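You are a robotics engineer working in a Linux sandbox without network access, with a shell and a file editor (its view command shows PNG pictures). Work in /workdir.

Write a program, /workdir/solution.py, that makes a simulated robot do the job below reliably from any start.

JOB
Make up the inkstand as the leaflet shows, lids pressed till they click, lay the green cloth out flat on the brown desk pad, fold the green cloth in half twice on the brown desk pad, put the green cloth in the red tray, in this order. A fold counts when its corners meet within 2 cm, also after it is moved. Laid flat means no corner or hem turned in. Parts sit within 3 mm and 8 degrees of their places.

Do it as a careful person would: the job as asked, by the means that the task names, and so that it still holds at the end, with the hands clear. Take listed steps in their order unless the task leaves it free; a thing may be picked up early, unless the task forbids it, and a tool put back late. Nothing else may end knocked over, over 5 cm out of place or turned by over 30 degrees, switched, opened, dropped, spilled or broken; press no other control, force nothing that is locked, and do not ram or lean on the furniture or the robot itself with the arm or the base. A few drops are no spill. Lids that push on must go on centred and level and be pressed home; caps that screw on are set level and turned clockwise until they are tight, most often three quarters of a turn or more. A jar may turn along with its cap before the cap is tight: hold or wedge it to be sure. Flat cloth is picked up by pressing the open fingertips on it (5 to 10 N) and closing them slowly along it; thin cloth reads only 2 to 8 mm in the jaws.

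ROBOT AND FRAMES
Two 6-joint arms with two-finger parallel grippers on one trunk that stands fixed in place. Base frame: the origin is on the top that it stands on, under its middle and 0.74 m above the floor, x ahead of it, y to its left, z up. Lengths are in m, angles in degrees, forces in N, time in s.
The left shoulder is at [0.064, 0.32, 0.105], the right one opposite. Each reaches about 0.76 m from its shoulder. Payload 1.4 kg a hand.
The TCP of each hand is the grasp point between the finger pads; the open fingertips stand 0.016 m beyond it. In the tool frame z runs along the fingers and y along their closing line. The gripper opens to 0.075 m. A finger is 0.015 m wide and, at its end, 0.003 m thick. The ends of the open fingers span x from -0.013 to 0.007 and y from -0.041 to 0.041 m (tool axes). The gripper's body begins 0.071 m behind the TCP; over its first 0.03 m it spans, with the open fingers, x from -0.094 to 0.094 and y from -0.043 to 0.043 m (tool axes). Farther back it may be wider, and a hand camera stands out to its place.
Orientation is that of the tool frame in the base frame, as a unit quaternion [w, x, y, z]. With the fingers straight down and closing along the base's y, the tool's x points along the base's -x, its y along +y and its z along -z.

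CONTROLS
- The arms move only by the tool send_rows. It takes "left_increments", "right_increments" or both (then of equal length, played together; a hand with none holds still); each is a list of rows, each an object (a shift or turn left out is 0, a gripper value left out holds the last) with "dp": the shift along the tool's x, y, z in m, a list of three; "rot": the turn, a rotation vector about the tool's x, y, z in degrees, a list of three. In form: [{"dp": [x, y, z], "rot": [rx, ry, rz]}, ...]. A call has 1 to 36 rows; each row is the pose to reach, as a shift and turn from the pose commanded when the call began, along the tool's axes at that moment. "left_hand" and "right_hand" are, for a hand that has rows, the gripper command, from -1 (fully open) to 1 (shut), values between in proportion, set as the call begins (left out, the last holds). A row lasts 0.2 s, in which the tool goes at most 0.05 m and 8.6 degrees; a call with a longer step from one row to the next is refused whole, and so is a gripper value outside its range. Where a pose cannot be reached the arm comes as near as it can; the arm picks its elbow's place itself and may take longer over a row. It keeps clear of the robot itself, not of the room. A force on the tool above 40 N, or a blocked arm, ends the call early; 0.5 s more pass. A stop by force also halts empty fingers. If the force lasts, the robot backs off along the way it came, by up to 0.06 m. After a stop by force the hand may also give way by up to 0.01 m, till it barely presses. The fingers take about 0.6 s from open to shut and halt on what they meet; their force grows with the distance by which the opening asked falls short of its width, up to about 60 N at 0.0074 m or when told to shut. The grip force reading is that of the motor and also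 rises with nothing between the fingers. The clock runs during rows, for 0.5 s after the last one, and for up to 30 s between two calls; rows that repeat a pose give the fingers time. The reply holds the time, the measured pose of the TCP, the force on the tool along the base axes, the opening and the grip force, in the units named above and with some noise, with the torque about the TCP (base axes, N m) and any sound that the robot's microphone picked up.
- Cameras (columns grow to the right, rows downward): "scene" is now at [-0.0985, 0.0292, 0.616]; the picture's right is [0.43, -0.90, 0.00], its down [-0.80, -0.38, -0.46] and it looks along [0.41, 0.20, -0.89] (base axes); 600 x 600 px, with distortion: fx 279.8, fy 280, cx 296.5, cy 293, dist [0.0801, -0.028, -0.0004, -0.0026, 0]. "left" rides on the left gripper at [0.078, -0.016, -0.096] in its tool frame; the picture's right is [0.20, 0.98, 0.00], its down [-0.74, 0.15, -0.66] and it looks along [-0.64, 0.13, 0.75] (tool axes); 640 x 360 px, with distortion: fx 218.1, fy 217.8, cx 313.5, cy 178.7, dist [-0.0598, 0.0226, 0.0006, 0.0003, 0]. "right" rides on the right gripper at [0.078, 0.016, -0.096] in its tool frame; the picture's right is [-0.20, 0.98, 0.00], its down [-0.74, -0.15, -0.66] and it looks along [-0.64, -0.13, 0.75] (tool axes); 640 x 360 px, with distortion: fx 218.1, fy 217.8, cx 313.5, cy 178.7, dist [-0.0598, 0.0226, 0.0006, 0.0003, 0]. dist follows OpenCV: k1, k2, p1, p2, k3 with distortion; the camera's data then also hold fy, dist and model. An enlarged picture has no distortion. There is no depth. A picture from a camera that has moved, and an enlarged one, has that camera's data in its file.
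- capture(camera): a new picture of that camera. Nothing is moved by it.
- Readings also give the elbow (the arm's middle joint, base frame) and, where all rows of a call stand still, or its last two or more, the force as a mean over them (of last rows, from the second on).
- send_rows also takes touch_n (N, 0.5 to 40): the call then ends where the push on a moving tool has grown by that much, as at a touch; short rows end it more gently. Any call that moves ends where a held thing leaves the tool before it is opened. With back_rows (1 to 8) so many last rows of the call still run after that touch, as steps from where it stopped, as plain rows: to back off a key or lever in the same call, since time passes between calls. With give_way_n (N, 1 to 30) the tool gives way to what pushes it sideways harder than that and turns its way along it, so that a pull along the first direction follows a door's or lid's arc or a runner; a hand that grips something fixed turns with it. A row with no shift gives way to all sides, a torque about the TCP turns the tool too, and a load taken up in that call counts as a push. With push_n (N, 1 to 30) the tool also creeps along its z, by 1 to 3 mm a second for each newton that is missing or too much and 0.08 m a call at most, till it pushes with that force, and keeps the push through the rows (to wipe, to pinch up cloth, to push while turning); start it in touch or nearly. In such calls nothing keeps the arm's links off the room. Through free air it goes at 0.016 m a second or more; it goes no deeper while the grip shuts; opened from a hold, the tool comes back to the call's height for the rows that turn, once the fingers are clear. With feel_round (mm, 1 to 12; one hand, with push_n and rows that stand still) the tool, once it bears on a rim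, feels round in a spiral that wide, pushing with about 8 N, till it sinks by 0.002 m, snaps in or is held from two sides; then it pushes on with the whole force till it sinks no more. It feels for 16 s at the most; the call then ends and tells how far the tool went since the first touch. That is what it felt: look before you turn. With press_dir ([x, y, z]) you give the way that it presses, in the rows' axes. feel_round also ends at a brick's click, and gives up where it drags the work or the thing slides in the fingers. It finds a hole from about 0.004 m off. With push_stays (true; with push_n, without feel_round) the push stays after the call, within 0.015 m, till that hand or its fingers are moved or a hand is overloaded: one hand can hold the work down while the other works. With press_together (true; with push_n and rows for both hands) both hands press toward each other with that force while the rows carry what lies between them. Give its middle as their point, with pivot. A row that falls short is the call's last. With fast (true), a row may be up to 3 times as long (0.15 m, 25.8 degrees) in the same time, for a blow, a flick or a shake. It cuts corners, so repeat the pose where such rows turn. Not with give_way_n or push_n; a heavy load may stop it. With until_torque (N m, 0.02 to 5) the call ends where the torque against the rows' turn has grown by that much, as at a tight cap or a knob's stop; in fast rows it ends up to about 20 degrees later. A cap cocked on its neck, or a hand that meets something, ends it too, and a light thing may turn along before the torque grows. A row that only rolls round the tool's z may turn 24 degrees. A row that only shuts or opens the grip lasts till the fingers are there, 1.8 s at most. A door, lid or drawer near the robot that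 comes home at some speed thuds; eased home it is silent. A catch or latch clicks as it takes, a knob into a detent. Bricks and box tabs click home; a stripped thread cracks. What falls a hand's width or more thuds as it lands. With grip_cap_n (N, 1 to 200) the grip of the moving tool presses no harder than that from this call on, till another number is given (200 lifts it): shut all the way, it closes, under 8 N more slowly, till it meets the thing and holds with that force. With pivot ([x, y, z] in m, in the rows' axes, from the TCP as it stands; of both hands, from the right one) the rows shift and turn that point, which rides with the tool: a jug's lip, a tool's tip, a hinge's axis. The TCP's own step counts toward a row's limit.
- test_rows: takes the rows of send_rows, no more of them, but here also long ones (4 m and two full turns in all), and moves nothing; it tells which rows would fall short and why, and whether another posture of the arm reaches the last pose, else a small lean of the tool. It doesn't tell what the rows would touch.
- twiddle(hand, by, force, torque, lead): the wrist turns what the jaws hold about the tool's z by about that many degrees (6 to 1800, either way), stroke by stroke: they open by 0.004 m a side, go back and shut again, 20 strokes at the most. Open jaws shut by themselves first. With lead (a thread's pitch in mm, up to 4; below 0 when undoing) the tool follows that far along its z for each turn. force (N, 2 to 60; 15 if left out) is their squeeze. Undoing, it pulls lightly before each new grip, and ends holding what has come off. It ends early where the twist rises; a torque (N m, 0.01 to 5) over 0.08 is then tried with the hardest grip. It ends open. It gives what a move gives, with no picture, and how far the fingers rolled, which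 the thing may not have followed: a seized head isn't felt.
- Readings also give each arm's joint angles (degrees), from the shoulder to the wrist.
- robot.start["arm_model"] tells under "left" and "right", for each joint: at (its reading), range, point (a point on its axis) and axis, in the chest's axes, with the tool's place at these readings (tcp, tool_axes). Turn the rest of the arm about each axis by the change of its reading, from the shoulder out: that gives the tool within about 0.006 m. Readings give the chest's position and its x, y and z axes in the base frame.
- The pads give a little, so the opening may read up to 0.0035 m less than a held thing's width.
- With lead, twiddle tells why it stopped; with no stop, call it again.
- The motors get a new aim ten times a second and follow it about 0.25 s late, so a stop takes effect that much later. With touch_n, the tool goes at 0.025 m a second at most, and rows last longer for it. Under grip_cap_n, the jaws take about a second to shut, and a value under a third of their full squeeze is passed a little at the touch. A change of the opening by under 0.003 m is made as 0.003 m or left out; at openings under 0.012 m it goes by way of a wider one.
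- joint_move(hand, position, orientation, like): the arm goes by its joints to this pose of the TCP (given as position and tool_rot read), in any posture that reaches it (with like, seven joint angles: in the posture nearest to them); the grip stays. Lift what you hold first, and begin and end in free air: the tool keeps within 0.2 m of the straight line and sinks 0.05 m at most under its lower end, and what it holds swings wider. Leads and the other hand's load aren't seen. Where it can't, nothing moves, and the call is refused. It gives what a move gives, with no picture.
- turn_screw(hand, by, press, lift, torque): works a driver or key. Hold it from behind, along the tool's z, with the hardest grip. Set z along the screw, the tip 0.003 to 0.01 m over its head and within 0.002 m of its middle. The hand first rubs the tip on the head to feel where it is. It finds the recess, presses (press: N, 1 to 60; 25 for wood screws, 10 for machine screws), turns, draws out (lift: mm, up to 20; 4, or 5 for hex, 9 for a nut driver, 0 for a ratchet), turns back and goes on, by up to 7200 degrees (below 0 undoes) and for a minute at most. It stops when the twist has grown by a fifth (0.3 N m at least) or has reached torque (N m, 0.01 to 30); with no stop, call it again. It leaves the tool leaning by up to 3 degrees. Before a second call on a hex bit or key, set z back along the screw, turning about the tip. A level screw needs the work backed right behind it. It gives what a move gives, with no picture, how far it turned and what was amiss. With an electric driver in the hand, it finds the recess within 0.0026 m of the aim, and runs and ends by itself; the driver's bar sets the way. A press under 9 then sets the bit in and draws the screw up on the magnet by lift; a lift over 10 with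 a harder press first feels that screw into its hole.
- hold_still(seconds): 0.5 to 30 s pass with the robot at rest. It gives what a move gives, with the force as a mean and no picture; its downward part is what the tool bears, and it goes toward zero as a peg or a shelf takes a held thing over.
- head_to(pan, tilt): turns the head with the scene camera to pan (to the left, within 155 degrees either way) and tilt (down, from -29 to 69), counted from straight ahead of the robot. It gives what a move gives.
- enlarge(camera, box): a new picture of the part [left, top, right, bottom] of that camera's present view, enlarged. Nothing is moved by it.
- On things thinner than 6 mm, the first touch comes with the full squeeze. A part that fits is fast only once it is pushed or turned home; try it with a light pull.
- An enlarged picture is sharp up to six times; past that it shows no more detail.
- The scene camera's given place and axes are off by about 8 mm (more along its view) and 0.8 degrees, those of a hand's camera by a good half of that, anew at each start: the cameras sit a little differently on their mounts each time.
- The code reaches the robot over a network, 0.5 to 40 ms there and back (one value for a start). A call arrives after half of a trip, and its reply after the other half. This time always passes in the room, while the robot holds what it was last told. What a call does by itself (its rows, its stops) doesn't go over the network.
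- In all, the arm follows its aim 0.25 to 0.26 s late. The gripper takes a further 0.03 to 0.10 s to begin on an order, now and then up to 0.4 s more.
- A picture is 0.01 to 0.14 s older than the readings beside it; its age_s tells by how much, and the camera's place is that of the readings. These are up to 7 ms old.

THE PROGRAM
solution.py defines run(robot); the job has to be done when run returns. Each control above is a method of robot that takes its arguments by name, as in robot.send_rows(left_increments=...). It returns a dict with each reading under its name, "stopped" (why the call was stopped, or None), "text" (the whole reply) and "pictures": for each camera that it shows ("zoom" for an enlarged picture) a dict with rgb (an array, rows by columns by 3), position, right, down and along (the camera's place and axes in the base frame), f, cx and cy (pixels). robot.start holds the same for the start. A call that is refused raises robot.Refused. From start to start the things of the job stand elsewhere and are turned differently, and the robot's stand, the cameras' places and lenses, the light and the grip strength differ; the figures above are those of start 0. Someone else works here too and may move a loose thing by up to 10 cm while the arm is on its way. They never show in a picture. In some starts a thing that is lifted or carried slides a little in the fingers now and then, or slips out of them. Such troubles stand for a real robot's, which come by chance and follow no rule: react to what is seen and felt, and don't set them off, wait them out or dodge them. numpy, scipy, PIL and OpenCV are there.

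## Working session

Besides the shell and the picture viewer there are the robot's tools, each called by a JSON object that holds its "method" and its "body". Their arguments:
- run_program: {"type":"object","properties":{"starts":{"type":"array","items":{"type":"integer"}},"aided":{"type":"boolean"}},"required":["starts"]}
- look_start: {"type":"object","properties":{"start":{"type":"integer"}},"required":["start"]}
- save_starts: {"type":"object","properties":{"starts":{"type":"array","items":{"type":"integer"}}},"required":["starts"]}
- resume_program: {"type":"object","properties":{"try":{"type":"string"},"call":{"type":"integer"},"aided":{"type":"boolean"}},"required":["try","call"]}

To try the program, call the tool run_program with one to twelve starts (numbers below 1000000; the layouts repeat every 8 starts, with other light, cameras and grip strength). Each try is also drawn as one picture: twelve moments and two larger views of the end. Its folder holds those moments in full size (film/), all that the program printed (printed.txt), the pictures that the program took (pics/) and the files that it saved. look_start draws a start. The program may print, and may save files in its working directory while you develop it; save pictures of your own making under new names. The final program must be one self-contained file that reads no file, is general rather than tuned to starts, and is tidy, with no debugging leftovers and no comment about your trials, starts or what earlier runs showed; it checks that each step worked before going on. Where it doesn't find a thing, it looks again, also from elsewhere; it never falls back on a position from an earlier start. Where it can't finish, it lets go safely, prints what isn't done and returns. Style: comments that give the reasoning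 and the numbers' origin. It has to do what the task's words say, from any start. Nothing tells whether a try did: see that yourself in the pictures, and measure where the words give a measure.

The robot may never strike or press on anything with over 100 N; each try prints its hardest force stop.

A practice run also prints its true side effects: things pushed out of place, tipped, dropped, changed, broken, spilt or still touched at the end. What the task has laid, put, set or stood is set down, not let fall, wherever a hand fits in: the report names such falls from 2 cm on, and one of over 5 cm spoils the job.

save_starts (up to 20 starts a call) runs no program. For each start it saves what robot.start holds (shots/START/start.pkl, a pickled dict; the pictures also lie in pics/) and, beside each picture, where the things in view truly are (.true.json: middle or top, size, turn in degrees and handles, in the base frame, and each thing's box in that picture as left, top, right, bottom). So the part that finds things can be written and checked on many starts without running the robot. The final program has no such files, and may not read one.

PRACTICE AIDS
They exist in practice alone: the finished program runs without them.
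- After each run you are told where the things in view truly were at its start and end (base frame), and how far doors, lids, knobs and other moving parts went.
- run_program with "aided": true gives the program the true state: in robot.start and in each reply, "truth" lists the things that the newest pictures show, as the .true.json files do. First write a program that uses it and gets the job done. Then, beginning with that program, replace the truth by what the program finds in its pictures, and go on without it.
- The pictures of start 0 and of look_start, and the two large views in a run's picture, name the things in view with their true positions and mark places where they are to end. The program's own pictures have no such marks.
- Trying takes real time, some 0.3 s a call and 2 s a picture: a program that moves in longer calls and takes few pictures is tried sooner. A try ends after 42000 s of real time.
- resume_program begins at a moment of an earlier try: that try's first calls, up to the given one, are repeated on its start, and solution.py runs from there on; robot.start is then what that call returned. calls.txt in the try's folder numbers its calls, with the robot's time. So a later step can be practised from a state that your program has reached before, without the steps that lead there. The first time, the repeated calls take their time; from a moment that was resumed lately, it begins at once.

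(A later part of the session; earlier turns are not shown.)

```bash
cd /workdir && cat src/p_fold.py src/m_cloth.py
```

```text
# ------------------------------------------- spreading, folding and stowing

HALF = CLOTH_SIDE / 2


def inspect(rig):
    step_aside(rig)
    return PATCH(rig, 'p')


def lane(rig):
    """The y along which the spread cloth keeps clear of the things on either side of the pad."""
    return rig.model['pad'][1] - 0.015


def pad_front(rig):
    return rig.model['pad'][0] + PAD_SIDE / 2


def take_far_edge(rig, width, y, jut):
    """Slide the cloth until its far edge juts over the desk's, and scoop up both ends of that edge.

    An overhang droops and then cannot be measured, so the last push starts from a place seen, and is straight.
    """
    sent = False
    for _ in range(7):
        patch = inspect(rig)
        ends = patch.far_edge(width)
        LOG('ends', None if ends is None else ends.ravel())
        if ends is None:
            raise Trouble('the cloth shows no straight edge')
        if sent and ends[:, 0].min() > rig.brink - 0.004:
            break
        way = heading(ends[1] - ends[0])
        sent = abs(way - 90) < 4 and ends[:, 0].max() < rig.brink - 0.006
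        spots = ends + np.outer([1, -1], toward(way)) * 0.022 + 0.05 * toward(way + 90)
        slide(rig, dict(zip(rig.arms, spots)), ends.mean(0), [rig.brink + (jut if sent else -0.025), y], 90 - way)
    else:
        raise Trouble('the cloth does not slide')
    across = CLOTH_PLAN.xy[patch.mask & (np.abs(CLOTH_PLAN.xy[..., 0] - rig.brink + 0.008) < 0.003), 1]
    scoop(rig, {rig.right: across.min(), rig.left: across.max()})
    return length(rig.left.spot - rig.right.spot), across.max() - rig.left.spot[1]


def draw_in(rig, patch):
    """Pull cloth that hangs over the desk's edge back onto the pad."""
    spots = [patch.within([rig.brink - 0.16, patch.middle[1] + side], 0.015) for side in (-0.11, 0.11)]
    spots = dict(zip(rig.arms, spots)) if spots[1][1] - spots[0][1] > 0.13 else {rig.right: patch.within(np.mean(spots, 0), 0.015)}
    slide(rig, spots, patch.middle, [patch.middle[0] - 0.09, lane(rig) - 0.02], 0)


def tauten(rig, place):
    """Lift the cloth and draw the hands apart until it pulls, or as far as a hem reaches; returns their distance."""
    left, right = rig.left, rig.right
    least = np.clip(length(left.spot - right.spot) - 0.01, 0.085, 0.24)
    turned = wrap(heading(left.spot - right.spot) - 90)
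    carry(rig, {arm: [[*arm.spot[:2], 0.12, arm.yaw],
                      [*(place + [0, -MIRROR[arm.side] * least / 2, 0]), np.clip(arm.yaw - turned, -30, 50)]]
                for arm in rig.arms})
    for span in np.arange(least, CLOTH_SIDE - 0.02, 0.012):
        carry_between(rig, [(*place, span, 0)])
        pull = (right.force[1] - left.force[1]) / 2
        check_hold(rig.arms)
        if pull > 5:
            break
    LOG('   tauten %.3f -> %.3f %.1f' % (least, span, pull))
    return max(least, span - 0.02)


def stances_on_hem(rig, patch, rng):
    """Stances for the left and right hands on the ends of the likeliest hem; chance keeps a miss from recurring."""
    stances, options = functools.lru_cache(None)(stances_on), []
    for doubt, i, j in patch.hems():
        if options and doubt > min(option[0] for option in options):
            break
        # What was held last lies near, and may be twisted.
        doubt += np.interp(patch.rim[[i, j], 0], [rig.brink - 0.25, rig.brink - 0.19], [1, 0]).sum() + 0.7 * rng.random()
        for one, other in (((i, 1), (j, -1)), ((j, -1), (i, 1))):
            turned = wrap(heading(patch.rim[one[0]] - patch.rim[other[0]]) - 90)
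            if abs(turned) < 110:
                options += [(doubt + (left.cost + right.cost) / 2 + (turned / TURN[0]) ** 2
                             + (max(0, 0.12 - length(left.ridge - right.ridge)) / 0.035) ** 2, left, right)
                            for left in stances(rig.left, patch, *one) for right in stances(rig.right, patch, *other)]
    for c, left, right in sorted(options, key=lambda o: o[0])[:3]: LOG('option', left.spot.round(3), right.spot.round(3), '%.1f %.1f %.1f' % (left.cost, right.cost, c))
    if not options:
        raise Trouble('the hands cannot get at the cloth')
    return min(options, key=lambda option: option[0])[1:]
TURN = [100]


def make_room(rig, first, second):
    """Lean the hand that has pinched away from where the other will, and draw it back no more than it must."""
    nearest = min(second.open, second.shut, key=first.shut.apart)
    for back in np.arange(0, 0.1, 0.015):
        move = at(back * unit(first.ridge - second.ridge), back / 3)
        with contextlib.suppress(Trouble):
            wish = (first.arm.spot + move, down(first.yaw, first.pitch))
            if length(compromise({first.arm: wish}, beside=nearest)[0]) < 45:
                return shift(rig, {first.arm: move}, beside=nearest)
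    raise Trouble('the hands are in each other\'s way')


def pull_open(rig, patch, rng):
    """Pinch both ends of a hem, hang the cloth over the desk's edge and drag it in, which smooths its far half."""
    left, right = stances_on_hem(rig, patch, rng); SHOWP(patch, 'q', [left.spot, right.spot])
    pinch(right)
    make_room(rig, right, left)
    pinch(left)
    y = lane(rig) - 0.015
    span = tauten(rig, np.array([rig.brink - 0.06, y, 0.32])); SEE(rig, 'taut')
    way = [(0.035, 0.28), (0.04, 0.12), (-0.04, 0.04), (-0.20, 0.04), (-0.24, 0.08), (-0.285, 0.02)]
    carry_between(rig, [(rig.brink + x, y, z, span, 0) for x, z in way])
    let_go(rig, rig.arms)


def hang_out(rig, width):
    """Lift the cloth by its far corners until the near ones fall open, and lay it down outward.

    The hem must trail as it lands, or it tucks under; so the cloth is laid too far out and then drawn back.
    """
    y, near, far = lane(rig), FOOT['left'][0] + 0.14, rig.brink + 0.06  # no nearer can the left hand be held that high
    span, _ = take_far_edge(rig, width, y, 0.017)
    carry_between(rig, [(x, y, z, span, 0) for x, z in [(rig.brink - 0.02, 0.15), (near + 0.1, 0.325), (near, 0.325)]])
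    rig.robot.hold_still(seconds=1.5); SEE(rig, 'hang', HB - [0.15, 0, 0])
    way = [(near, 0.295), (near + 0.08, 0.262), (far - 0.025, 0.045), (far, 0.008)]
    carry_between(rig, [(x, y, z, span, 0) for x, z in way], step=0.015)
    check_hold(rig.arms)
    slip_out(rig); rig.look(); CLOTH('laid')
    spots = {rig.right: np.array([far - 0.262, y - width / 2 + 0.025]), rig.left: np.array([far - 0.255, y + 0.10])}
    slide(rig, spots, [far + 0.016, y], [pad_front(rig), y], 0)


def lies_flat(rig):
    """Whether the cloth lies flat. The left shoulder hides one corner from the head, so the right hand looks there."""
    rig.right.go(*rig.right.lean([0.24, lane(rig) + 0.02, 0.10], 110))
    second = rig.right.look(); SAVE('second', second.rgb)
    step_aside(rig)
    patch = Patch(rig, second=second); SHOWP(patch, 'flat')
    LOG('creased', patch.creased.sum())
    return is_oblong(patch, CLOTH_SIDE, CLOTH_SIDE, 0.011)


def is_oblong(patch, along_x, along_y, slack):
    """Whether the outline has four straight sides of these lengths that run out into its corners."""
    q = patch.quadrangle()
    off = length(q - np.roll(q, -1, 0)) - [along_y, along_x] * 2
    blunt, ragged = cdist(q, patch.rim).min(1), patch.off_sides(q).min(0).max()
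    LOG('oblong off', (off * 1000).round(), 'blunt', (blunt * 1000).round(), 'ragged %.0f' % (ragged * 1000), 'skew %.1f' % wrap(heading(q[0] + q[3] - q[1] - q[2]) - heading(q[2] + q[3] - q[0] - q[1]) - 90), q.mean(0))
    return max(np.ptp(off) / 1.7, abs(off.mean()), blunt.max(), ragged) < slack


def spread_out(rig, rounds=12):
    rng, hung = np.random.default_rng(0), False
    for k in range(rounds):
        patch = inspect(rig); MARK(rig, 'spread%d' % _calls[0])
        try:
            if patch.area > 0.9 * CLOTH_SIDE ** 2 and lies_flat(rig):
                return
            edge = patch.far_edge(CLOTH_SIDE, 0.08) if patch.area > 0.6 * CLOTH_SIDE ** 2 else None
            width = 0 if edge is None else length(edge[1] - edge[0])
            # A strip that is turned in along one side stays so until the cloth is hung by that side or the other.
            hung = width > CLOTH_SIDE - 0.018 or (width > 0 and not hung)
            if hung:
                hang_out(rig, width)
            elif patch.rim[:, 0].max() > rig.brink - 0.006:
                draw_in(rig, patch)
                hung = width > 0
            else:
                pull_open(rig, patch, rng)
        except Trouble as trouble:
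            LOG('TROUBLE', trouble)
            put_down(rig)
        TURN[0] = 100
    inspect(rig)
    raise Trouble('the cloth does not come to lie flat')


def fold(rig, width, y):
    """Fold the cloth, which reaches 0.31 m along x, in half.

    Hung over the desk's edge and dragged in, its free half comes to lie smooth; the held edge is then
    brought out again to where the free one is seen, so the fingers let go just as they took hold.
    """
    (span, inset), front = take_far_edge(rig, width, y, 0.017 if width > HALF else 0.021), pad_front(rig) - 0.01
    middle = (rig.left.spot + rig.right.spot) / 2
    held = PATCH(rig, 'held', z=middle[2])
    lead = np.mean([held.rim[np.abs(held.rim[:, 1] - middle[1] - k * (span / 2 - 0.02)) < 0.008, 0].max() for k in (1, -1)]) - middle[0]
    LOG('lead', lead, middle)
    way = [(rig.brink, 0.05), (rig.brink - 0.03, 0.20), (rig.brink + 0.012, 0.31), (rig.brink + 0.03, 0.29), (rig.brink + 0.02, 0.25)]
    carry_between(rig, [(x, y, z, span, 0) for x, z in way])
    carry_between(rig, [(front - back, y, z, span, 0) for back, z in [(0.058, 0.25), (0.14, 0.16), (0.11, 0.06)]], step=0.015)
    check_hold(rig.arms)
    ends = PATCH(rig, 'half').far_edge(width)
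    LOG('half', None if ends is None else ends.ravel())
    if ends is None:
        raise Trouble('the lower half does not lie smooth')
    turned = heading(ends[1] - ends[0]) - 90
    goal = ends[1] - (lead + 0.003) * toward(turned) - (span / 2 + inset) * toward(turned + 90)  # the right end may be hidden
    carry_between(rig, [(*(goal - back * toward(turned)), z, span, turned) for back, z in [(0.03, 0.018), (0, 0.008)]], step=0.01)
    rig.look(); CLOTH('down')
    slip_out(rig)
    patch = inspect(rig)
    is_oblong(patch, HALF, width, 0.012)
    return patch


def turn_strip(rig, patch):
    """Give the folded cloth a quarter turn on the pad."""
    q = patch.quadrangle()
    middle, way = q.mean(0), heading(q[0] + q[3] - q[1] - q[2])
    spots = middle + np.outer([-0.11, 0.11], toward(way))
    slide(rig, dict(zip(rig.arms, spots)), middle, [rig.brink - 0.18, lane(rig) - 0.03], 180 - way)


def stow(rig, y):
    """Carry the folded cloth to the tray by its open edge, so that its corners stay clamped together."""
    span, _ = take_far_edge(rig, HALF, y, 0.025)
    carry_between(rig, [(rig.brink - 0.04, y, 0.19, span, 0)])
    tray = find_tray(rig)
    way = [(-0.085, 0.19), (-0.085, 0.145), (-0.03, 0.11), (0.06, 0.018)]
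    carry_between(rig, [(*placed([x, 0, z], tray), span, tray[2]) for x, z in way], step=0.015)
    check_hold(rig.arms)
    slip_out(rig)
    return inspect(rig)


# ------------------------------------------------------------------ cloth

CLOTH_SIDE = 0.31
CLOTH_PLAN = Plan((-0.08, -0.36), (0.50, 0.52), 0.001)
FOOT_PLATE = np.concatenate([chain([x, 0.205, 0, 0.012], [x, 0.395, 0, 0.012], 12) for x in (0.035, 0.06, 0.082)])
AROUND = np.array([[x, y, z] for x in (-1, 0, 1) for y in (-1, 0, 1) for z in (-1, 0, 1) if x or y or z], float)
GATHER = 0.045  # the opening from which a pinch begins
EMPTY = 0.0005
STRIDE = 0.002  # between the points of an outline of the cloth


def behind_robot(rig, view, z):
    """The cells of the plan that the robot hides, or nearly hides, from its head."""
    robot = np.zeros(view.rgb.shape[:2], np.float32)
    for ball in np.r_[rig.left.posture.balls, rig.right.posture.balls, POLE[:8], FOOT_PLATE]:
        rim = view.project(ball[:3] + (ball[3] + 0.015) * unit(AROUND))
        cv2.fillConvexPoly(robot, cv2.convexHull(np.clip(rim, -9999, 9999).astype(np.int32)), 1.0)
    return sample(robot, view.project(at(CLOTH_PLAN.xy, z))) > 0


def cloth_in(rig, camera, view, z, hidden):
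    """The cells of the plan that show cloth in a picture.

    In any light, green is 1.26 times as high against red on grey things as on the pad, and 2 times
    on the cloth. Its sheen is grey, so grey counts where nothing but the pad could be in view.
    """
    uv, pad = view.project(at(CLOTH_PLAN.xy, z)), rig.model['pad']
    rgb, seen = sample(blur(view.rgb, 1.0), uv) + 0.1, view.inside(uv)
    bare = (np.abs((CLOTH_PLAN.xy - pad[:2]) @ rot('z', pad[2])[:2, :2]).max(-1) < PAD_SIDE / 2 - 0.006) & seen & ~hidden
    ratio = rgb[..., 1] / rgb[..., 0]
    if bare.any() and np.percentile(ratio[bare], 3) < 0.86:
        rig.pad_colours[camera] = np.median(rgb[bare & (ratio < 1.08 * np.percentile(ratio[bare], 3))], 0)
    red, green, _ = rig.pad_colours.get(camera, rig.pad_colours['scene'])
    sure = rgb[..., 1] > 1.40 * green / red * rgb[..., 0] + 1.5
    sheen = bare & (ratio > 1.16 * green / red) & (rgb[..., 0] < 0.8 * red)
    mask = ndimage.binary_opening(seen & (sure | sheen), iterations=1)
    return largest(ndimage.binary_closing(mask, iterations=2), sure)


class Patch:
    """The cloth as the head sees it, taken to lie at the height z; a view from the right hand may fill in."""

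    def __init__(self, rig, z=0.002, second=None):
        points = None
        for _ in range(2):
            self.view = rig.look(points, 14)
            self.hidden = behind_robot(rig, self.view, z)
            mask = cloth_in(rig, 'scene', self.view, z, self.hidden)
            if mask.sum() * CLOTH_PLAN.cell ** 2 < 0.03 * CLOTH_SIDE ** 2:
                raise Trouble('the cloth is not to be seen')
            points = at(CLOTH_PLAN.xy[mask][::37], z)
        if second:
            mask |= self.hidden & cloth_in(rig, 'right', second, z, self.hidden | ~grown(mask, 30))
        self.trace(ndimage.binary_fill_holes(largest(mask, mask)), CLOTH_PLAN.picture(self.view, z)[0][..., 1])

    def trace(self, mask, light):
        """Find the outline, and the creases: where the shading changes by 2.5 % a millimetre."""
        self.mask, self.area = mask, mask.sum() * CLOTH_PLAN.cell ** 2
        self.middle = CLOTH_PLAN.xy[mask].mean(0)
        self.depth = ndimage.distance_transform_edt(mask) * CLOTH_PLAN.cell
        self.creased = (ndimage.gaussian_gradient_magnitude(np.log(light + 5), 1.5) > 0.025) & (self.depth > 0.006)
        contour = cv2.findContours(mask.astype(np.uint8), cv2.RETR_EXTERNAL, cv2.CHAIN_APPROX_NONE)[0][0]
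        rim = ndimage.gaussian_filter1d(CLOTH_PLAN.place(contour[:, 0]), 1.0, axis=0, mode='wrap')
        way = np.r_[0, np.cumsum(length(np.diff(rim, axis=0)))]
        self.rim = np.stack([np.interp(np.arange(0, way[-1], STRIDE), way, part) for part in rim.T], -1)

    def stretch(self, i, j):
        """The outline from its point i on to j."""
        return np.roll(self.rim, -i, 0)[:(j - i) % len(self.rim) + 1]

    def roughness(self, i, j):
        """The creased share of the 25 mm of cloth that border a stretch of the outline."""
        band = (self.depth > 0.006) & (self.depth < 0.025)
        near = cdist(CLOTH_PLAN.xy[band][::3], self.stretch(i, j)[::4]).min(1) < 0.025
        return self.creased[band][::3][near].mean()

    def legs(self, reach):
        n = round(reach / STRIDE)
        return np.roll(self.rim, -n, 0) - self.rim, np.roll(self.rim, n, 0) - self.rim

    def angles(self, reach):
        """The inner angle of the outline at each of its points, between legs of this length."""
        ahead, back = (np.degrees(np.arctan2(leg[:, 1], leg[:, 0])) for leg in self.legs(reach))
        return (back - ahead) % 360

    def cornerness(self, i):
        """Up to 1 for a true corner lying flat: folds are rounded, and meet a hem at any angle."""
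        near, far = self.angles(0.012)[i], self.angles(0.03)[i]
        square = np.exp(-((near - 97) / 22) ** 2 - ((far - 93) / 16) ** 2)
        return max(square, 0.4 * (near < 90 and far < 90))

    def vertices(self, widest=150):
        angle = (self.angles(0.012) + self.angles(0.03)) / 2
        return np.flatnonzero((angle == ndimage.minimum_filter1d(angle, 17, mode='wrap')) & (angle < widest))

    def within(self, point, depth):
        """The nearest place that lies this far inside the outline."""
        inside = CLOTH_PLAN.xy[self.depth >= depth]
        return inside[length(inside - point).argmin()]

    def along_hem(self, i, way, depth=0.009):
        """Places for two fingertips just inside the outline, from its point i on (way: 1 or -1)."""
        outer = self.within(self.rim[i % len(self.rim)], depth)
        ahead = np.roll(self.rim, -i, 0)[::way]
        inner = self.within(ahead[np.argmax(length(ahead - outer) > GATHER)], depth)
        return outer, outer + GATHER * unit(inner - outer)

    def bulge(self, i, way):
        """How far the next 6 cm of the outline stray from a straight line."""
        leg = np.roll(self.rim, -i, 0)[::way][3:30]
        return np.ptp(leg @ toward(heading(leg[-1] - leg[0]) + 90))

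    def hems(self):
        """Stretches (doubt, i, j) of the outline that may be a hem lying open: long, straight, smooth, from a corner."""
        bends = cv2.approxPolyDP(self.rim.astype(np.float32), 0.007, True)[:, 0]
        ends, found = list(self.vertices(145)), []
        ends += [i for i in cdist(bends, self.rim).argmin(1) if length(self.rim[ends] - self.rim[i]).min() > 0.025]
        for i, j in itertools.permutations(ends, 2):
            stretch, chord = self.stretch(i, j), self.rim[j] - self.rim[i]
            if length(chord) > 0.09 and len(stretch) * STRIDE < 1.4 * length(chord):
                crooked = np.ptp(stretch @ toward(heading(chord) + 90))
                whole = abs(length(chord) - CLOTH_SIDE) < 0.017 and crooked < 0.015 and self.area > 0.6 * CLOTH_SIDE ** 2
                found.append((-4 * whole + np.interp(length(chord), [0.09, 0.16, 0.31, 0.33, 0.36], [3.5, 2, 0, 0, 4]) + crooked / 0.02
                              + 8 * self.roughness(i, j) - 1.5 * (self.cornerness(i) + self.cornerness(j)), i, j))
        return sorted(found)

    def far_edge(self, width, slack=0.035):
        """The right and left ends of a straight edge of this width that faces away from the robot, if there is one."""
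        found, corners = [], self.vertices(130)
        for i in corners:
            for j in corners:
                edge, way = self.rim[j] - self.rim[i], (j - i) % len(self.rim) * STRIDE
                if abs(length(edge) - width) < slack and way < 1.12 * length(edge) and abs(heading(edge) - 90) < 45:
                    found.append((abs(length(edge) - width), i, j))
        return self.rim[list(min(found)[1:])] if found else None

    def quadrangle(self):
        """Corners of the four straight sides that fit the outline: near left, near right, far right, far left."""
        box = cv2.boxPoints(cv2.minAreaRect(self.rim.astype(np.float32))).astype(float)
        out = unit(box - np.roll(box, 1, 0)) + unit(box - np.roll(box, -1, 0))
        corners = box[np.argsort([(heading(v) - 90) % 360 for v in out])]
        for _ in range(3):
            nearest = self.off_sides(corners).argmin(0)
            if np.bincount(nearest, minlength=4).min() < 5:
                break
            lines = [cv2.fitLine(self.rim[nearest == k] * 1000, cv2.DIST_L1, 0, 0.01, 0.01).ravel() for k in range(4)]
            lines = np.array([[-dy, dx, (dy * x - dx * y) / 1000] for dx, dy, x, y in lines], float)
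            crossings = np.cross(np.roll(lines, 1, 0), lines)
            corners = crossings[:, :2] / crossings[:, 2:]
        return corners

    def off_sides(self, corners):
        """Distances of the outline's points from each side of a polygon."""
        sides, ways = np.roll(corners, -1, 0) - corners, self.rim - corners[:, None]
        share = np.clip(np.einsum('kni,ki->kn', ways, sides) / length(sides)[:, None] ** 2, 0, 1)
        return length(ways - share[..., None] * sides[:, None])
```

```bash
cd /workdir && cat src/c_rig.py src/dbg.py
```

```text
# ------------------------------------------------------------------- arms

FULL_OPENING = 0.076  # m of opening for a gripper command of -1; the jaws stop at 0.075
TIP = 0.016           # the fingertips stand this far beyond the TCP
TOE, HEEL = 0.006, -0.008  # the flat end of a finger along the tool's x, felt by pressing it down aslant
# Each start has its own errors. The arm: six joint offsets and the sag of three joints (degrees)
# and a shift of the whole (m). A camera: turn (degrees) and shift (m) on its mount, and its lens.
ARM_SD = [1.2, 1.0, 1.0, 3.0, 3.0, 3.0, 0.7, 1.2, 1.2, 0.012, 0.012, 0.006]
HAND_CAMERA_SD = [0.5] * 3 + [0.006] * 3 + [0.006] * 3
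HEAD_CAMERA_SD = [0.9] * 3 + [0.010] * 3 + [0.006] * 3
PLAY_SD = [0.08, 0.08, 0.08, 0.2, 0.2, 0.2]  # degrees; backlash, different after every move
TIPS = np.array([0.004, 0.0, TIP])  # the point between the very ends of the fingers
BACK = -0.025  # the hands stay ahead of this x; behind the arms stands the leaflet
POLE = np.r_[[[0, 0, 0.02, 0.055]], chain([0, 0, 0.06, 0.036], [-0.16, 0, 0.58, 0.036], 16)]  # bears the head


def over(tips, R):
    """The pose that puts the fingertips at this point."""
    return np.asarray(tips, float) - R @ TIPS, R


def between(a, b, share):
    return a[0] + (b[0] - a[0]) * share, a[1] @ turn(turn_of(a[1].T @ b[1]) * share)


def rows_for(a, b, step):
    """Rows needed between two poses; 7 degrees a row stay under the limit of 8.6."""
    return max(1, int(np.ceil(max(length(b[0] - a[0]) / step, length(turn_of(a[1].T @ b[1])) / 7))))


def true_joints(q, errors):
    """Joint angles as they truly are, from those read. A joint sags as its load reaches out."""
    upper, fore, hand = np.radians([q[1], q[1] + q[2] - ELBOW_STRAIGHT, q[1] + q[2] + q[3]])
    hand_out = np.sin(hand) * np.sin(np.radians(q[4]))
    fore_out = np.sin(fore) - 1 + 0.3 * hand_out
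    sag = errors[6:9] * [np.sin(upper) - 0.3 + 0.7 * fore_out, fore_out, hand_out]
    return q + errors[:6] + np.r_[0, sag, 0, 0]


class Posture:
    """An arm in some pose, and its room to each limit: 1 or more is comfortable, at 0 it is met.

    The robot keeps clear of itself by its readings, so that part is judged by them too.
    """

    def __init__(self, arm, pose, opening=None):
        self.pose, read = pose, arm.as_read(pose)
        shape = hand_balls(arm.side, arm.opening if opening is None else opening)
        hand, (upper, fore) = carried(shape, pose), link_balls(arm.side, *read)
        self.balls = np.concatenate([hand, *link_balls(arm.side, *pose)])
        self.as_read = np.r_[carried(shape, read), upper, fore]
        q, short = inverse(arm.side, *read), length(arm.truly(read)[0] - pose[0])
        joints = np.r_[np.minimum(q - RANGES[:, 0], RANGES[:, 1] - q), q[2] - ELBOW_STRAIGHT - 10 - 1000 * short]
        bulky, laden = hand[hand[:, 3] > 0.015], np.r_[hand, carried(arm.load, pose)]
        desk, leaflet = (bulky[:, 2] - bulky[:, 3]).min(), (hand[:, 0] - hand[:, 3]).min() - BACK
        things = min([gap(laden, balls) for balls in arm.rig.obstacles.values()] + [desk, leaflet])
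        self.room = np.r_[joints / 8, gap(self.as_read[:len(shape)], np.r_[upper, POLE]) / 0.015, things / 0.01]

    def apart(self, other):
        """Room to the other arm; test_rows objects once the balls are within 25 mm."""
        return min(gap(self.balls, other.balls) / 0.015, gap(self.as_read, other.as_read) / 0.03)


class Arm:
    """One arm. All poses that go in and out are true ones; only aim and read are the motors'."""

    def __init__(self, rig, side):
        self.rig, self.side = rig, side
        start = rig.robot.start
        self.take_readings(start)
        self.aim, self.opening = self.read, self.width
        self.load = np.zeros((0, 4))  # balls that fill what it holds, in the tool's axes
        self.yaw, self.tilt = 0.0, (0, 0)  # how it last stood on the cloth
        self.inner = 0  # the side, along the tool's y, of the finger that lies under scooped cloth
        model, camera = start['arm_model'][side], View(start['pictures'][side])
        R = Rotation.from_matrix(np.array(model['tool_axes']).T).as_matrix()
        self.mount = (R.T @ (camera.p - self.read[0]), R.T @ camera.R)
        self.lens = camera.moved(*self.mount)  # the whole picture, in the tool's axes
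        self.unknowns = [side + ' arm', side + ' camera']
        rig.model.add(self.unknowns[0], 0.0, ARM_SD)
        rig.model.add(self.unknowns[1], 0.0, HAND_CAMERA_SD)

    def take_readings(self, reply):
        w, x, y, z = reply[self.side + '_tool_rot']
        self.read = (np.array(reply[self.side + '_position'], float), Rotation.from_quat([x, y, z, w]).as_matrix())
        self.width = reply[self.side + '_width']
        self.force = np.array(reply[self.side + '_ft_force'], float)

    def truly(self, pose):
        errors = self.rig.model[self.unknowns[0]]
        p, R = forward(self.side, true_joints(inverse(self.side, *pose), errors))
        return p + errors[9:], R

    def as_read(self, pose):
        errors = self.rig.model[self.unknowns[0]]
        wanted = inverse(self.side, pose[0] - errors[9:], pose[1])
        q = wanted
        for _ in range(3):
            q = q + wanted - true_joints(q, errors)
        return forward(self.side, q)

    @property
    def pose(self):
        return self.truly(self.read)

    @property
    def goal(self):
        return self.truly(self.aim)

    @property
    def tips(self):
        p, R = self.pose
        return p + R @ TIPS

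    @property
    def spot(self):
        p, R = self.goal
        return p + sole(R)

    @property
    def other(self):
        return self.rig.right if self is self.rig.left else self.rig.left

    def outward(self, point):
        return heading(np.asarray(point)[:2] - FOOT[self.side][:2])

    @property
    def posture(self):
        return Posture(self, self.goal)

    def ease(self, pose, other=None, opening=None):
        posture = Posture(self, pose, opening)
        return min(posture.room.min(), posture.apart(other) if other else np.inf)

    def lean(self, tips, yaw, pitch=0):
        """The pose for the fingertips at this point that leans in or out no more than it must."""
        out = self.outward(tips)
        wanted = down(np.clip(wrap(yaw - out), -105, 105), pitch)
        tried = []
        for tilt in sorted(range(-60, 101, 3), key=abs):
            pose = over(tips, rot('z', out) @ rot('y', -tilt) @ wanted)
            tried.append((self.ease(pose), pose))
            if tried[-1][0] >= 1:
                break
        return max(tried, key=lambda option: option[0])[1]

    def raised(self, pose, rise):
        """A pose this much higher. The wrist cannot keep the fingers down up there, so they may lean out."""
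        tips, out = pose[0] + pose[1] @ TIPS + rise * UP, self.outward(pose[0])
        for tilt in range(0, 60, 2):
            high = over(tips, rot('z', out) @ rot('y', -tilt) @ rot('z', -out) @ pose[1])
            if inverse(self.side, *self.as_read(high))[3] < RANGES[3, 1] - 4:
                break
        return high

    def line(self, p, R=None, step=0.03, start=None):
        start = start or self.goal
        end = (np.asarray(p, float), start[1] if R is None else R)
        n = rows_for(start, end, step)
        return [between(start, end, k / n) for k in range(1, n + 1)]

    def sweep(self, p, R, step=0.035, start=None):
        """Poses on the way along which all joints turn evenly, so that none meets its limit."""
        a, b = (inverse(self.side, *self.as_read(pose)) for pose in (start or self.goal, (np.asarray(p, float), R)))
        n = 2
        while True:
            poses = [forward(self.side, a + (b - a) * k / n) for k in range(n + 1)]
            worst = max(max(length(u[0] - v[0]) / step, length(turn_of(u[1].T @ v[1])) / 7)
                        for u, v in zip(poses, poses[1:]))
            if worst <= 1:
                return [self.truly(pose) for pose in poses[1:]]
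            n = max(n + 1, int(n * worst))

    def way(self, p, R, start=None):
        """A clear way through free air: one sweep, or else two by the shortest of many detours."""
        ends, other = [start or self.goal, (np.asarray(p, float), R)], self.other.posture
        a, b = (inverse(self.side, *self.as_read(pose)) for pose in ends)
        least = min(1.0, *(self.ease(pose, other) for pose in ends)) - 0.15
        lowest = min((p + R @ TIPS)[2] for p, R in ends) - 0.015

        def clear(q):
            pose = self.truly(forward(self.side, q))
            return (pose[0] + pose[1] @ TIPS)[2] > lowest and self.ease(pose, other) > least

        def open_between(a, b):
            return all(map(clear, np.linspace(a, b, 2 + int(np.abs(b - a).max() / 2.5))))

        if open_between(a, b):
            return self.sweep(*ends[1], start=ends[0])
        rng = np.random.default_rng(0)
        detours = a + (b - a) * rng.random((600, 6)) + rng.normal(size=(600, 6)) * np.linspace(5, 45, 600)[:, None]
        for q in sorted(detours, key=lambda q: length(q - a) + length(q - b)):
            if (RANGES[:, 0] < q).all() and (q < RANGES[:, 1]).all() and open_between(q, a) and open_between(q, b):
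                first = self.sweep(*self.truly(forward(self.side, q)), start=ends[0])
                return first + self.sweep(*ends[1], start=first[-1])
        raise Trouble('the %s arm finds no clear way' % self.side)

    def go(self, p, R, **options):
        return self.follow(self.way(p, R), **options)

    def follow(self, poses, opening=None, **options):
        return self.rig.play({self: poses}, {} if opening is None else {self: opening}, **options)

    def move(self, p, R=None, step=0.03, **options):
        return self.follow(self.line(p, R, step), **options)

    def swing(self, p, R, **options):
        return self.follow(self.sweep(p, R), **options)

    def grip(self, opening, rows=3, **options):
        return self.follow([self.goal] * rows, opening, rest=0, **options)

    def camera(self, view, x):
        """The view as it truly is, given x: the errors of arm and camera and the joints' play."""
        p, R = forward(self.side, true_joints(view.joints, x[:12]) + x[21:27])
        p = p + x[9:12]
        seen = view.moved(p + R @ (self.mount[0] + x[15:18]), R @ turn(x[12:15]) @ self.mount[1], x[18:21])
        seen.tool = (p, R)
        return seen

    def from_tool(self, view, x=None):
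        """The view in the tool's axes."""
        x = self.rig.model[self.unknowns[1]] if x is None else x
        return view.moved(self.mount[0] + x[3:6], turn(x[:3]) @ self.mount[1], x[6:9])

    def look(self, points=None, border=10):
        """A picture from the hand; with points (in the tool's axes), enlarged around them."""
        view = self.rig.shoot(self.side, self.from_tool(self.lens), points, border)
        return self.adopt(view)

    def adopt(self, view):
        R = view.R @ self.mount[1].T
        view.joints, view.width = inverse(self.side, view.p - R @ self.mount[0], R), self.width
        return self.camera(view, np.r_[self.rig.model.belief(self.unknowns)[0], np.zeros(6)])

    def fingers_in(self, view, grow=0.002):
        """An image that is 1 where the gripper hides the view (hulls measured in its pictures)."""
        mask, local = np.zeros(view.rgb.shape[:2], np.float32), self.from_tool(view)
        finger = np.array([[0.007, 0, 0.017], [0.007, 0.004, 0.017], [0.0, 0, 0.017], [0.009, 0.008, -0.006],
                           [0.009, 0.027, -0.052], [0.009, 0, -0.052], [-0.035, 0, -0.045], [-0.08, 0, -0.07],
                           [-0.03, 0.03, -0.08], [-0.015, 0, -0.012]])
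        hulls = [(finger + [0, view.width / 2, 0]) * [1, s, 1] for s in (-1, 1)]
        hulls.append(np.array([[x, y, z] for y in (-0.07, 0.07) for x, z in ((-0.095, -0.066), (0.0, -0.11))]))
        for hull in hulls:
            corners = cv2.convexHull(np.round(np.clip(local.project(hull), -9999, 9999)).astype(np.int32))
            cv2.fillConvexPoly(mask, corners, 1.0)
            cv2.polylines(mask, [corners], True, 1.0, 1 + int(2 * grow * view.f[0] / 0.12))
        return mask


class Rig:
    """The robot, with a model of the errors of its arms and cameras that it fits as it looks."""

    def __init__(self, robot):
        self.robot, self.model, self.obstacles, self.clicked = robot, Estimate(), {}, False
        self.pad_colours, self.brink = {}, None
        self.model.add('head camera', 0.0, HEAD_CAMERA_SD)
        self.left, self.right = Arm(self, 'left'), Arm(self, 'right')
        self.arms = (self.right, self.left)
        self.head = View(robot.start['pictures']['scene'])

    def play(self, paths, openings=None, rest=2, free=True, **options):
        """Move the arms along their lists of poses, together; returns the last reply.

        rest rows let the lagging arms arrive. free says that the move ends touching nothing.
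        """
        n = max(len(path) for path in paths.values()) + rest
        paths = {arm: [arm.as_read(pose) for pose in path] for arm, path in paths.items()}
        paths = {arm: path + path[-1:] * (n - len(path)) for arm, path in paths.items()}
        for arm, opening in (openings or {}).items():
            arm.opening = opening
            options[arm.side + '_hand'] = float(np.clip(1 - 2 * opening / FULL_OPENING, -1, 1))
        done = 0
        while done < n:
            # A call takes 36 rows, and a turn is told without ambiguity up to half a circle.
            count = 1
            while done + count < n and count < 36 and all(
                    length(turn_of(arm.aim[1].T @ path[done + count][1])) < 165 for arm, path in paths.items()):
                count += 1
            rows = {arm.side + '_increments': [{'dp': (arm.aim[1].T @ (p - arm.aim[0])).tolist(),
                                                'rot': turn_of(arm.aim[1].T @ R).tolist()}
                                               for p, R in path[done:done + count]] for arm, path in paths.items()}
            reply = self.robot.send_rows(**rows, **options)
            done += count
            short = np.array(re.findall(r'short by ([\d.]+) m and ([\d.]+) deg', reply['text']) or [[9, 9]], float)
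            reply['cut'] = bool(reply['stopped']) or ('out of reach' in reply['text'] and (short > [0.004, 6]).any())
            self.clicked |= any(sound in line for line in reply['text'].splitlines() if line.startswith('heard')
                                for sound in ('snap', 'click'))
            for arm in (self.left, self.right):
                arm.take_readings(reply)
            for arm, path in paths.items():
                arm.aim = path[done - 1]
                # Stops and pushes shift the commanded pose unseen; at rest it is the pose read.
                astray = length(arm.aim[0] - arm.read[0]) > 0.002 or length(turn_of(arm.aim[1].T @ arm.read[1])) > 0.8
                if reply['cut'] or 'push_n' in options or (free and rest and done == n and astray):
                    arm.aim = arm.read
            if reply['cut']:
                raise Trouble(reply['stopped'] or 'a pose was out of reach')
        return reply

    def travel(self, stations, step=0.025, **options):
        """Take the arms through their lists of poses, reaching each station at the same moment."""
        paths = {arm: [arm.goal] for arm in stations}
        for poses in zip(*stations.values()):
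            n = max(rows_for(path[-1], pose, step) for path, pose in zip(paths.values(), poses))
            for path, pose in zip(paths.values(), poses):
                path += [between(path[-1], pose, k / n) for k in range(1, n + 1)]
        return self.play({arm: path[1:] for arm, path in paths.items()}, **options)

    def shoot(self, camera, whole, points, border):
        if points is None:
            return View(self.robot.capture(camera=camera)['pictures'][camera])
        uv = whole.project(points).reshape(-1, 2)
        low, high = np.clip(uv.min(0) - border, 0, whole.size), np.clip(uv.max(0) + border, 0, whole.size)
        half = whole.size / 2 * max(((high - low) / whole.size).max(), 1 / 6)  # sharp up to six times
        middle = np.clip((low + high) / 2, half, whole.size - half)
        box = np.round(np.r_[middle - half, middle + half]).astype(int).tolist()
        return View(self.robot.enlarge(camera=camera, box=box)['pictures']['zoom'])

    def turn_head(self, pan, tilt):
        self.robot.head_to(pan=pan, tilt=tilt)
        self.head = self.shoot('scene', self.head, None, 0)

    def head_camera(self, view, x):
        p, R = view.given
        return view.moved(p + R @ x[3:6], R @ turn(x[:3]), x[6:9])

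    def look(self, points=None, border=6):
        """A picture from the head; with points, enlarged around them."""
        return self.adopt(self.shoot('scene', self.adopt(self.head), points, border))

    def adopt(self, view):
        view.given = (view.p, view.R)
        return self.head_camera(view, self.model['head camera'])




def push(arm, poses, force, opening=None, **options):
    return arm.follow(poses, opening, rest=0, push_n=force, press_dir=(arm.aim[1].T @ -UP).tolist(), **options)


def press(arm, force, rows=4):
    """Creep down until the hand bears with this force; it goes on pressing afterwards."""
    for _ in range(6):
        before = arm.tips[2]
        push(arm, [arm.goal] * rows, force)
        if before - arm.tips[2] < 0.0015:
            return
# ---- development only
import time, pickle, os, sys
from PIL import Image
np.set_printoptions(precision=4, suppress=True, linewidth=220, legacy='1.25')
_n = [0]; _log = open('log.txt', 'a'); _T0 = time.time(); _calls = [0]; _t = [0.0]; TRUTH = {}
def LOG(*a):
    print('[%d %.0fs]' % (_calls[0], _t[0]), *a, file=_log, flush=True)
def SAVE(name, im):
    _n[0] += 1
    Image.fromarray(np.clip(im, 0, 255).astype(np.uint8)).save('d%03d_%s.jpg' % (_n[0], name.split(' ')[0]), quality=88)
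    return _n[0]
def DRAW(v, Es, sc=1):
    im = cv2.resize(np.clip(v.rgb if hasattr(v, 'rgb') else v, 0, 255).astype(np.uint8), None, fx=sc, fy=sc, interpolation=cv2.INTER_CUBIC)
    for E, col in zip(Es, [(0, 255, 0), (255, 0, 255), (0, 255, 255), (0, 0, 255)] * 9):
        for q in np.asarray(E).reshape(-1, 2):
            cv2.circle(im, tuple(int(round(t)) for t in np.clip((q + 0.5) * sc - 0.5, -9, 9999)), 1, col, -1)
    return im
def DEBUG_FIT(name, fit):
    uv = fit.outline(fit.x)[:, 0]
    im = DRAW(fit.view, [uv[fit.found], uv[~fit.found]])
    im[cv2.Canny((fit.hidden * 255).astype(np.uint8), 50, 100) > 0] = (0, 0, 255)
    k = SAVE(name, im)
    LOG('fit', k, name, 'n', fit.count, 'share %.2f surprise %.1f rms %.2f' % (fit.share, fit.surprise, fit.misfit(fit.x).std() if fit.count else 0))
class Spy:
    def __init__(s, robot):
        s._r = robot; s.start = robot.start; s.Refused = robot.Refused; s.note(robot.start)
    def note(s, r):
        T = r.get('truth') or []
        if isinstance(T, dict): T = T.get('things', [])
        for n in set(t['name'] for t in T): TRUTH[n] = [t for t in T if t['name'] == n]
    def __getattr__(s, k):
        def f(**kw):
            r = getattr(s._r, k)(**kw); _calls[0] += 1; _t[0] = r.get('t', _t[0]); s.note(r)
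            if k not in ('capture', 'enlarge'):
                extra = [l for l in r['text'].split('\n') if not l.startswith(('left_', 'right_', 'chest', 'head', 't:', 'left joints allow', 'right joints allow', 'stops so far'))]
                if extra: LOG('   >>', k, extra)
                if any('would meet' in l or 'leant' in l for l in extra): LOG('   POSES', [r[a + b] for a in ('left', 'right') for b in ('_position', '_tool_rot', '_width')])
            return r
        return f
def CLOTH(tag=''):
    for t in TRUTH.get('green cloth', []):
        LOG('CLOTH', tag, t.get('own_corners'), t.get('lies_open'), t.get('top_z'), {k: t[k] for k in t if k not in ('name', 'centre', 'corners', 'top_z', 'own_corners', 'lies_open', 'box')})
def MARK(rig, tag, **extra):
    m = rig.model
    pickle.dump(dict(model=(m.slots, m.x, m.prior, m.sd, m.cov), arms=[(a.aim, a.opening, a.mount, a.lens.__dict__) for a in (rig.left, rig.right)], head=rig.head.__dict__, start=rig.robot.start, calls=_calls[0], extra=extra, state=[{k: getattr(a, k) for k in ('yaw', 'tilt', 'inner') if hasattr(a, k)} for a in (rig.left, rig.right)], more={k: v for k, v in rig.__dict__.items() if k not in ('robot', 'model', 'left', 'right', 'head', 'arms')}), open('mark_%s.pkl' % tag, 'wb'))
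    LOG('MARK', tag)
def RESUME(robot, path, call=0):
    d = pickle.load(open(path, 'rb')); robot = Spy(robot); robot.start = d['start']; rig = Rig(robot); m = rig.model
    m.slots, m.x, m.prior, m.sd, m.cov = d['model']; rig.head.__dict__ = d['head']; _calls[0] = call or d['calls']
    r = robot.hold_still(seconds=0.5)
    for a, s in zip((rig.left, rig.right), d['arms']):
        a.aim, a.opening, a.mount, a.lens.__dict__ = s; a.take_readings(r)
    for a, s in zip((rig.left, rig.right), d.get('state', ())): a.__dict__.update(s)
    rig.__dict__.update(d.get('more', {}))
    return rig, d['extra']
PADBOX = at(np.array([[0, 0], [0.45, 0], [0.45, 0.42], [0.1, 0.42]]), 0.0)
def SHOT(rig, tag, z=0.0):
    v = rig.look(np.r_[PADBOX, at(np.array([[0.25, 0.15]]), z)]); SAVE(tag, v.rgb); CLOTH(tag); return v
def CORNERS():
    return np.array(TRUTH['green cloth'][0]['own_corners'])
def TEST(arm, poses):
    rows = [{'dp': (arm.aim[1].T @ (p - arm.aim[0])).tolist(), 'rot': turn_of(arm.aim[1].T @ R).tolist()} for p, R in map(arm.as_read, poses)]
    return arm.rig.robot._r.test_rows(**{arm.side + '_increments': rows})['text']
def PATCH(rig, tag, marks=(), z=0.002):
    P = Patch(rig, z); SHOWP(P, tag, marks); return P
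def SHOWP(P, tag, marks=()):
    im = CLOTH_PLAN.picture(P.view, 0.002)[0]
    pts = [CLOTH_PLAN.pixel(P.rim[::3]), CLOTH_PLAN.pixel(CORNERS()) if TRUTH else []]
    im = DRAW(im * (170 / np.percentile(im[..., 0], 70)), pts)
    for q in pts[1]: cv2.circle(im, tuple(int(t) for t in q), 4, (255, 0, 255), 1)
    for m in marks: cv2.circle(im, tuple(int(t) for t in CLOTH_PLAN.pixel(np.asarray(m))), 6, (0, 255, 255), 2)
    k = SAVE(tag, im[::-1, ::-1][30:480, 70:620]); CLOTH('%d %s area %.2f' % (k, tag, P.area / CLOTH_SIDE ** 2))
    pickle.dump((P.rim, P.view.__dict__, CORNERS() if TRUTH else None), open('patch%03d.pkl' % k, 'wb')) if 0 else None
HB = np.array([[0.38, 0.38, 0], [0.38, -0.05, 0.32], [0.38, 0.38, 0.32], [0.38, -0.05, 0.]])
def SEE(rig, tag, B=None):
    v = rig.look(HB if B is None else B); CLOTH(tag); SAVE(tag, DRAW(v, [[], v.project(CORNERS())] if TRUTH else [])[80:520]); return v
def NEAR(rig, tag, p, r=0.05):
    v = rig.look(np.asarray(p) + r * unit(AROUND), 0); SAVE(tag, cv2.resize(v.rgb, (300, 300), interpolation=cv2.INTER_AREA) * 1.2); return v
def HAND(arm, tag):
    v = arm.look(TIPS + 0.04 * unit(AROUND), 0); SAVE(tag, cv2.resize(v.rgb[:, 140:500], (300, 300), interpolation=cv2.INTER_AREA) * 1.2); return v
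TN = {'inkwell': 'inkwell', 'lid': 'inkwell lid', 'socket': 'pen socket', 'shaker': 'sand shaker', 'pen': 'desk pen'}
def ERR(part, where):
    c = placed([0, 0, part.height / 2], where); ts = TRUTH.get(TN[part.kind])
    if not ts: return ''
    t = min(ts, key=lambda t: length(t['centre'] - c))
    return 'err %s tilt %s' % (((c - t['centre']) * 1000).round(1), t.get('tilt')) + (' yaw %.1f' % wrap(where[2] - t['yaw'], 90) if part.kind == 'inkwell' else '')
def TRUE(part, seat=False):
    ts = TRUTH.get(TN[part.kind])
    if not ts: return ''
    if not seat: return [(t['centre'], t.get('tilt')) for t in ts]
    b = TRUTH['inkstand base'][0]
    cs = [placed([k * part.slot, 0, part.home + part.height / 2], [*b['centre'][:2], b['yaw']]) for k in (1, -1)]
    t, c = min(((t, cs[0]) for t in ts), key=lambda u: length(u[0]['centre'] - u[1]))
    return 'off %s tilt %s' % (((t['centre'] - c) * 1000).round(), t.get('tilt'))
def SPREAD(tag):
    c = CORNERS(); LOG('SPREAD', tag, '%.0f' % (1000 * cdist(c, c).max()), ((c - c.mean(0)) * 1000).round().astype(int).tolist(), c.mean(0).round(3), TRUTH['green cloth'][0].get('top_z'))
def run(robot):
    import traceback
    try: main(robot)
    except Exception as e: LOG('FAILED', repr(e), [(f.name, f.lineno) for f in traceback.extract_tb(e.__traceback__)][1:])
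def START():
    return int(os.getcwd().split('start')[-1]) if 'start' in os.getcwd() else 0
```

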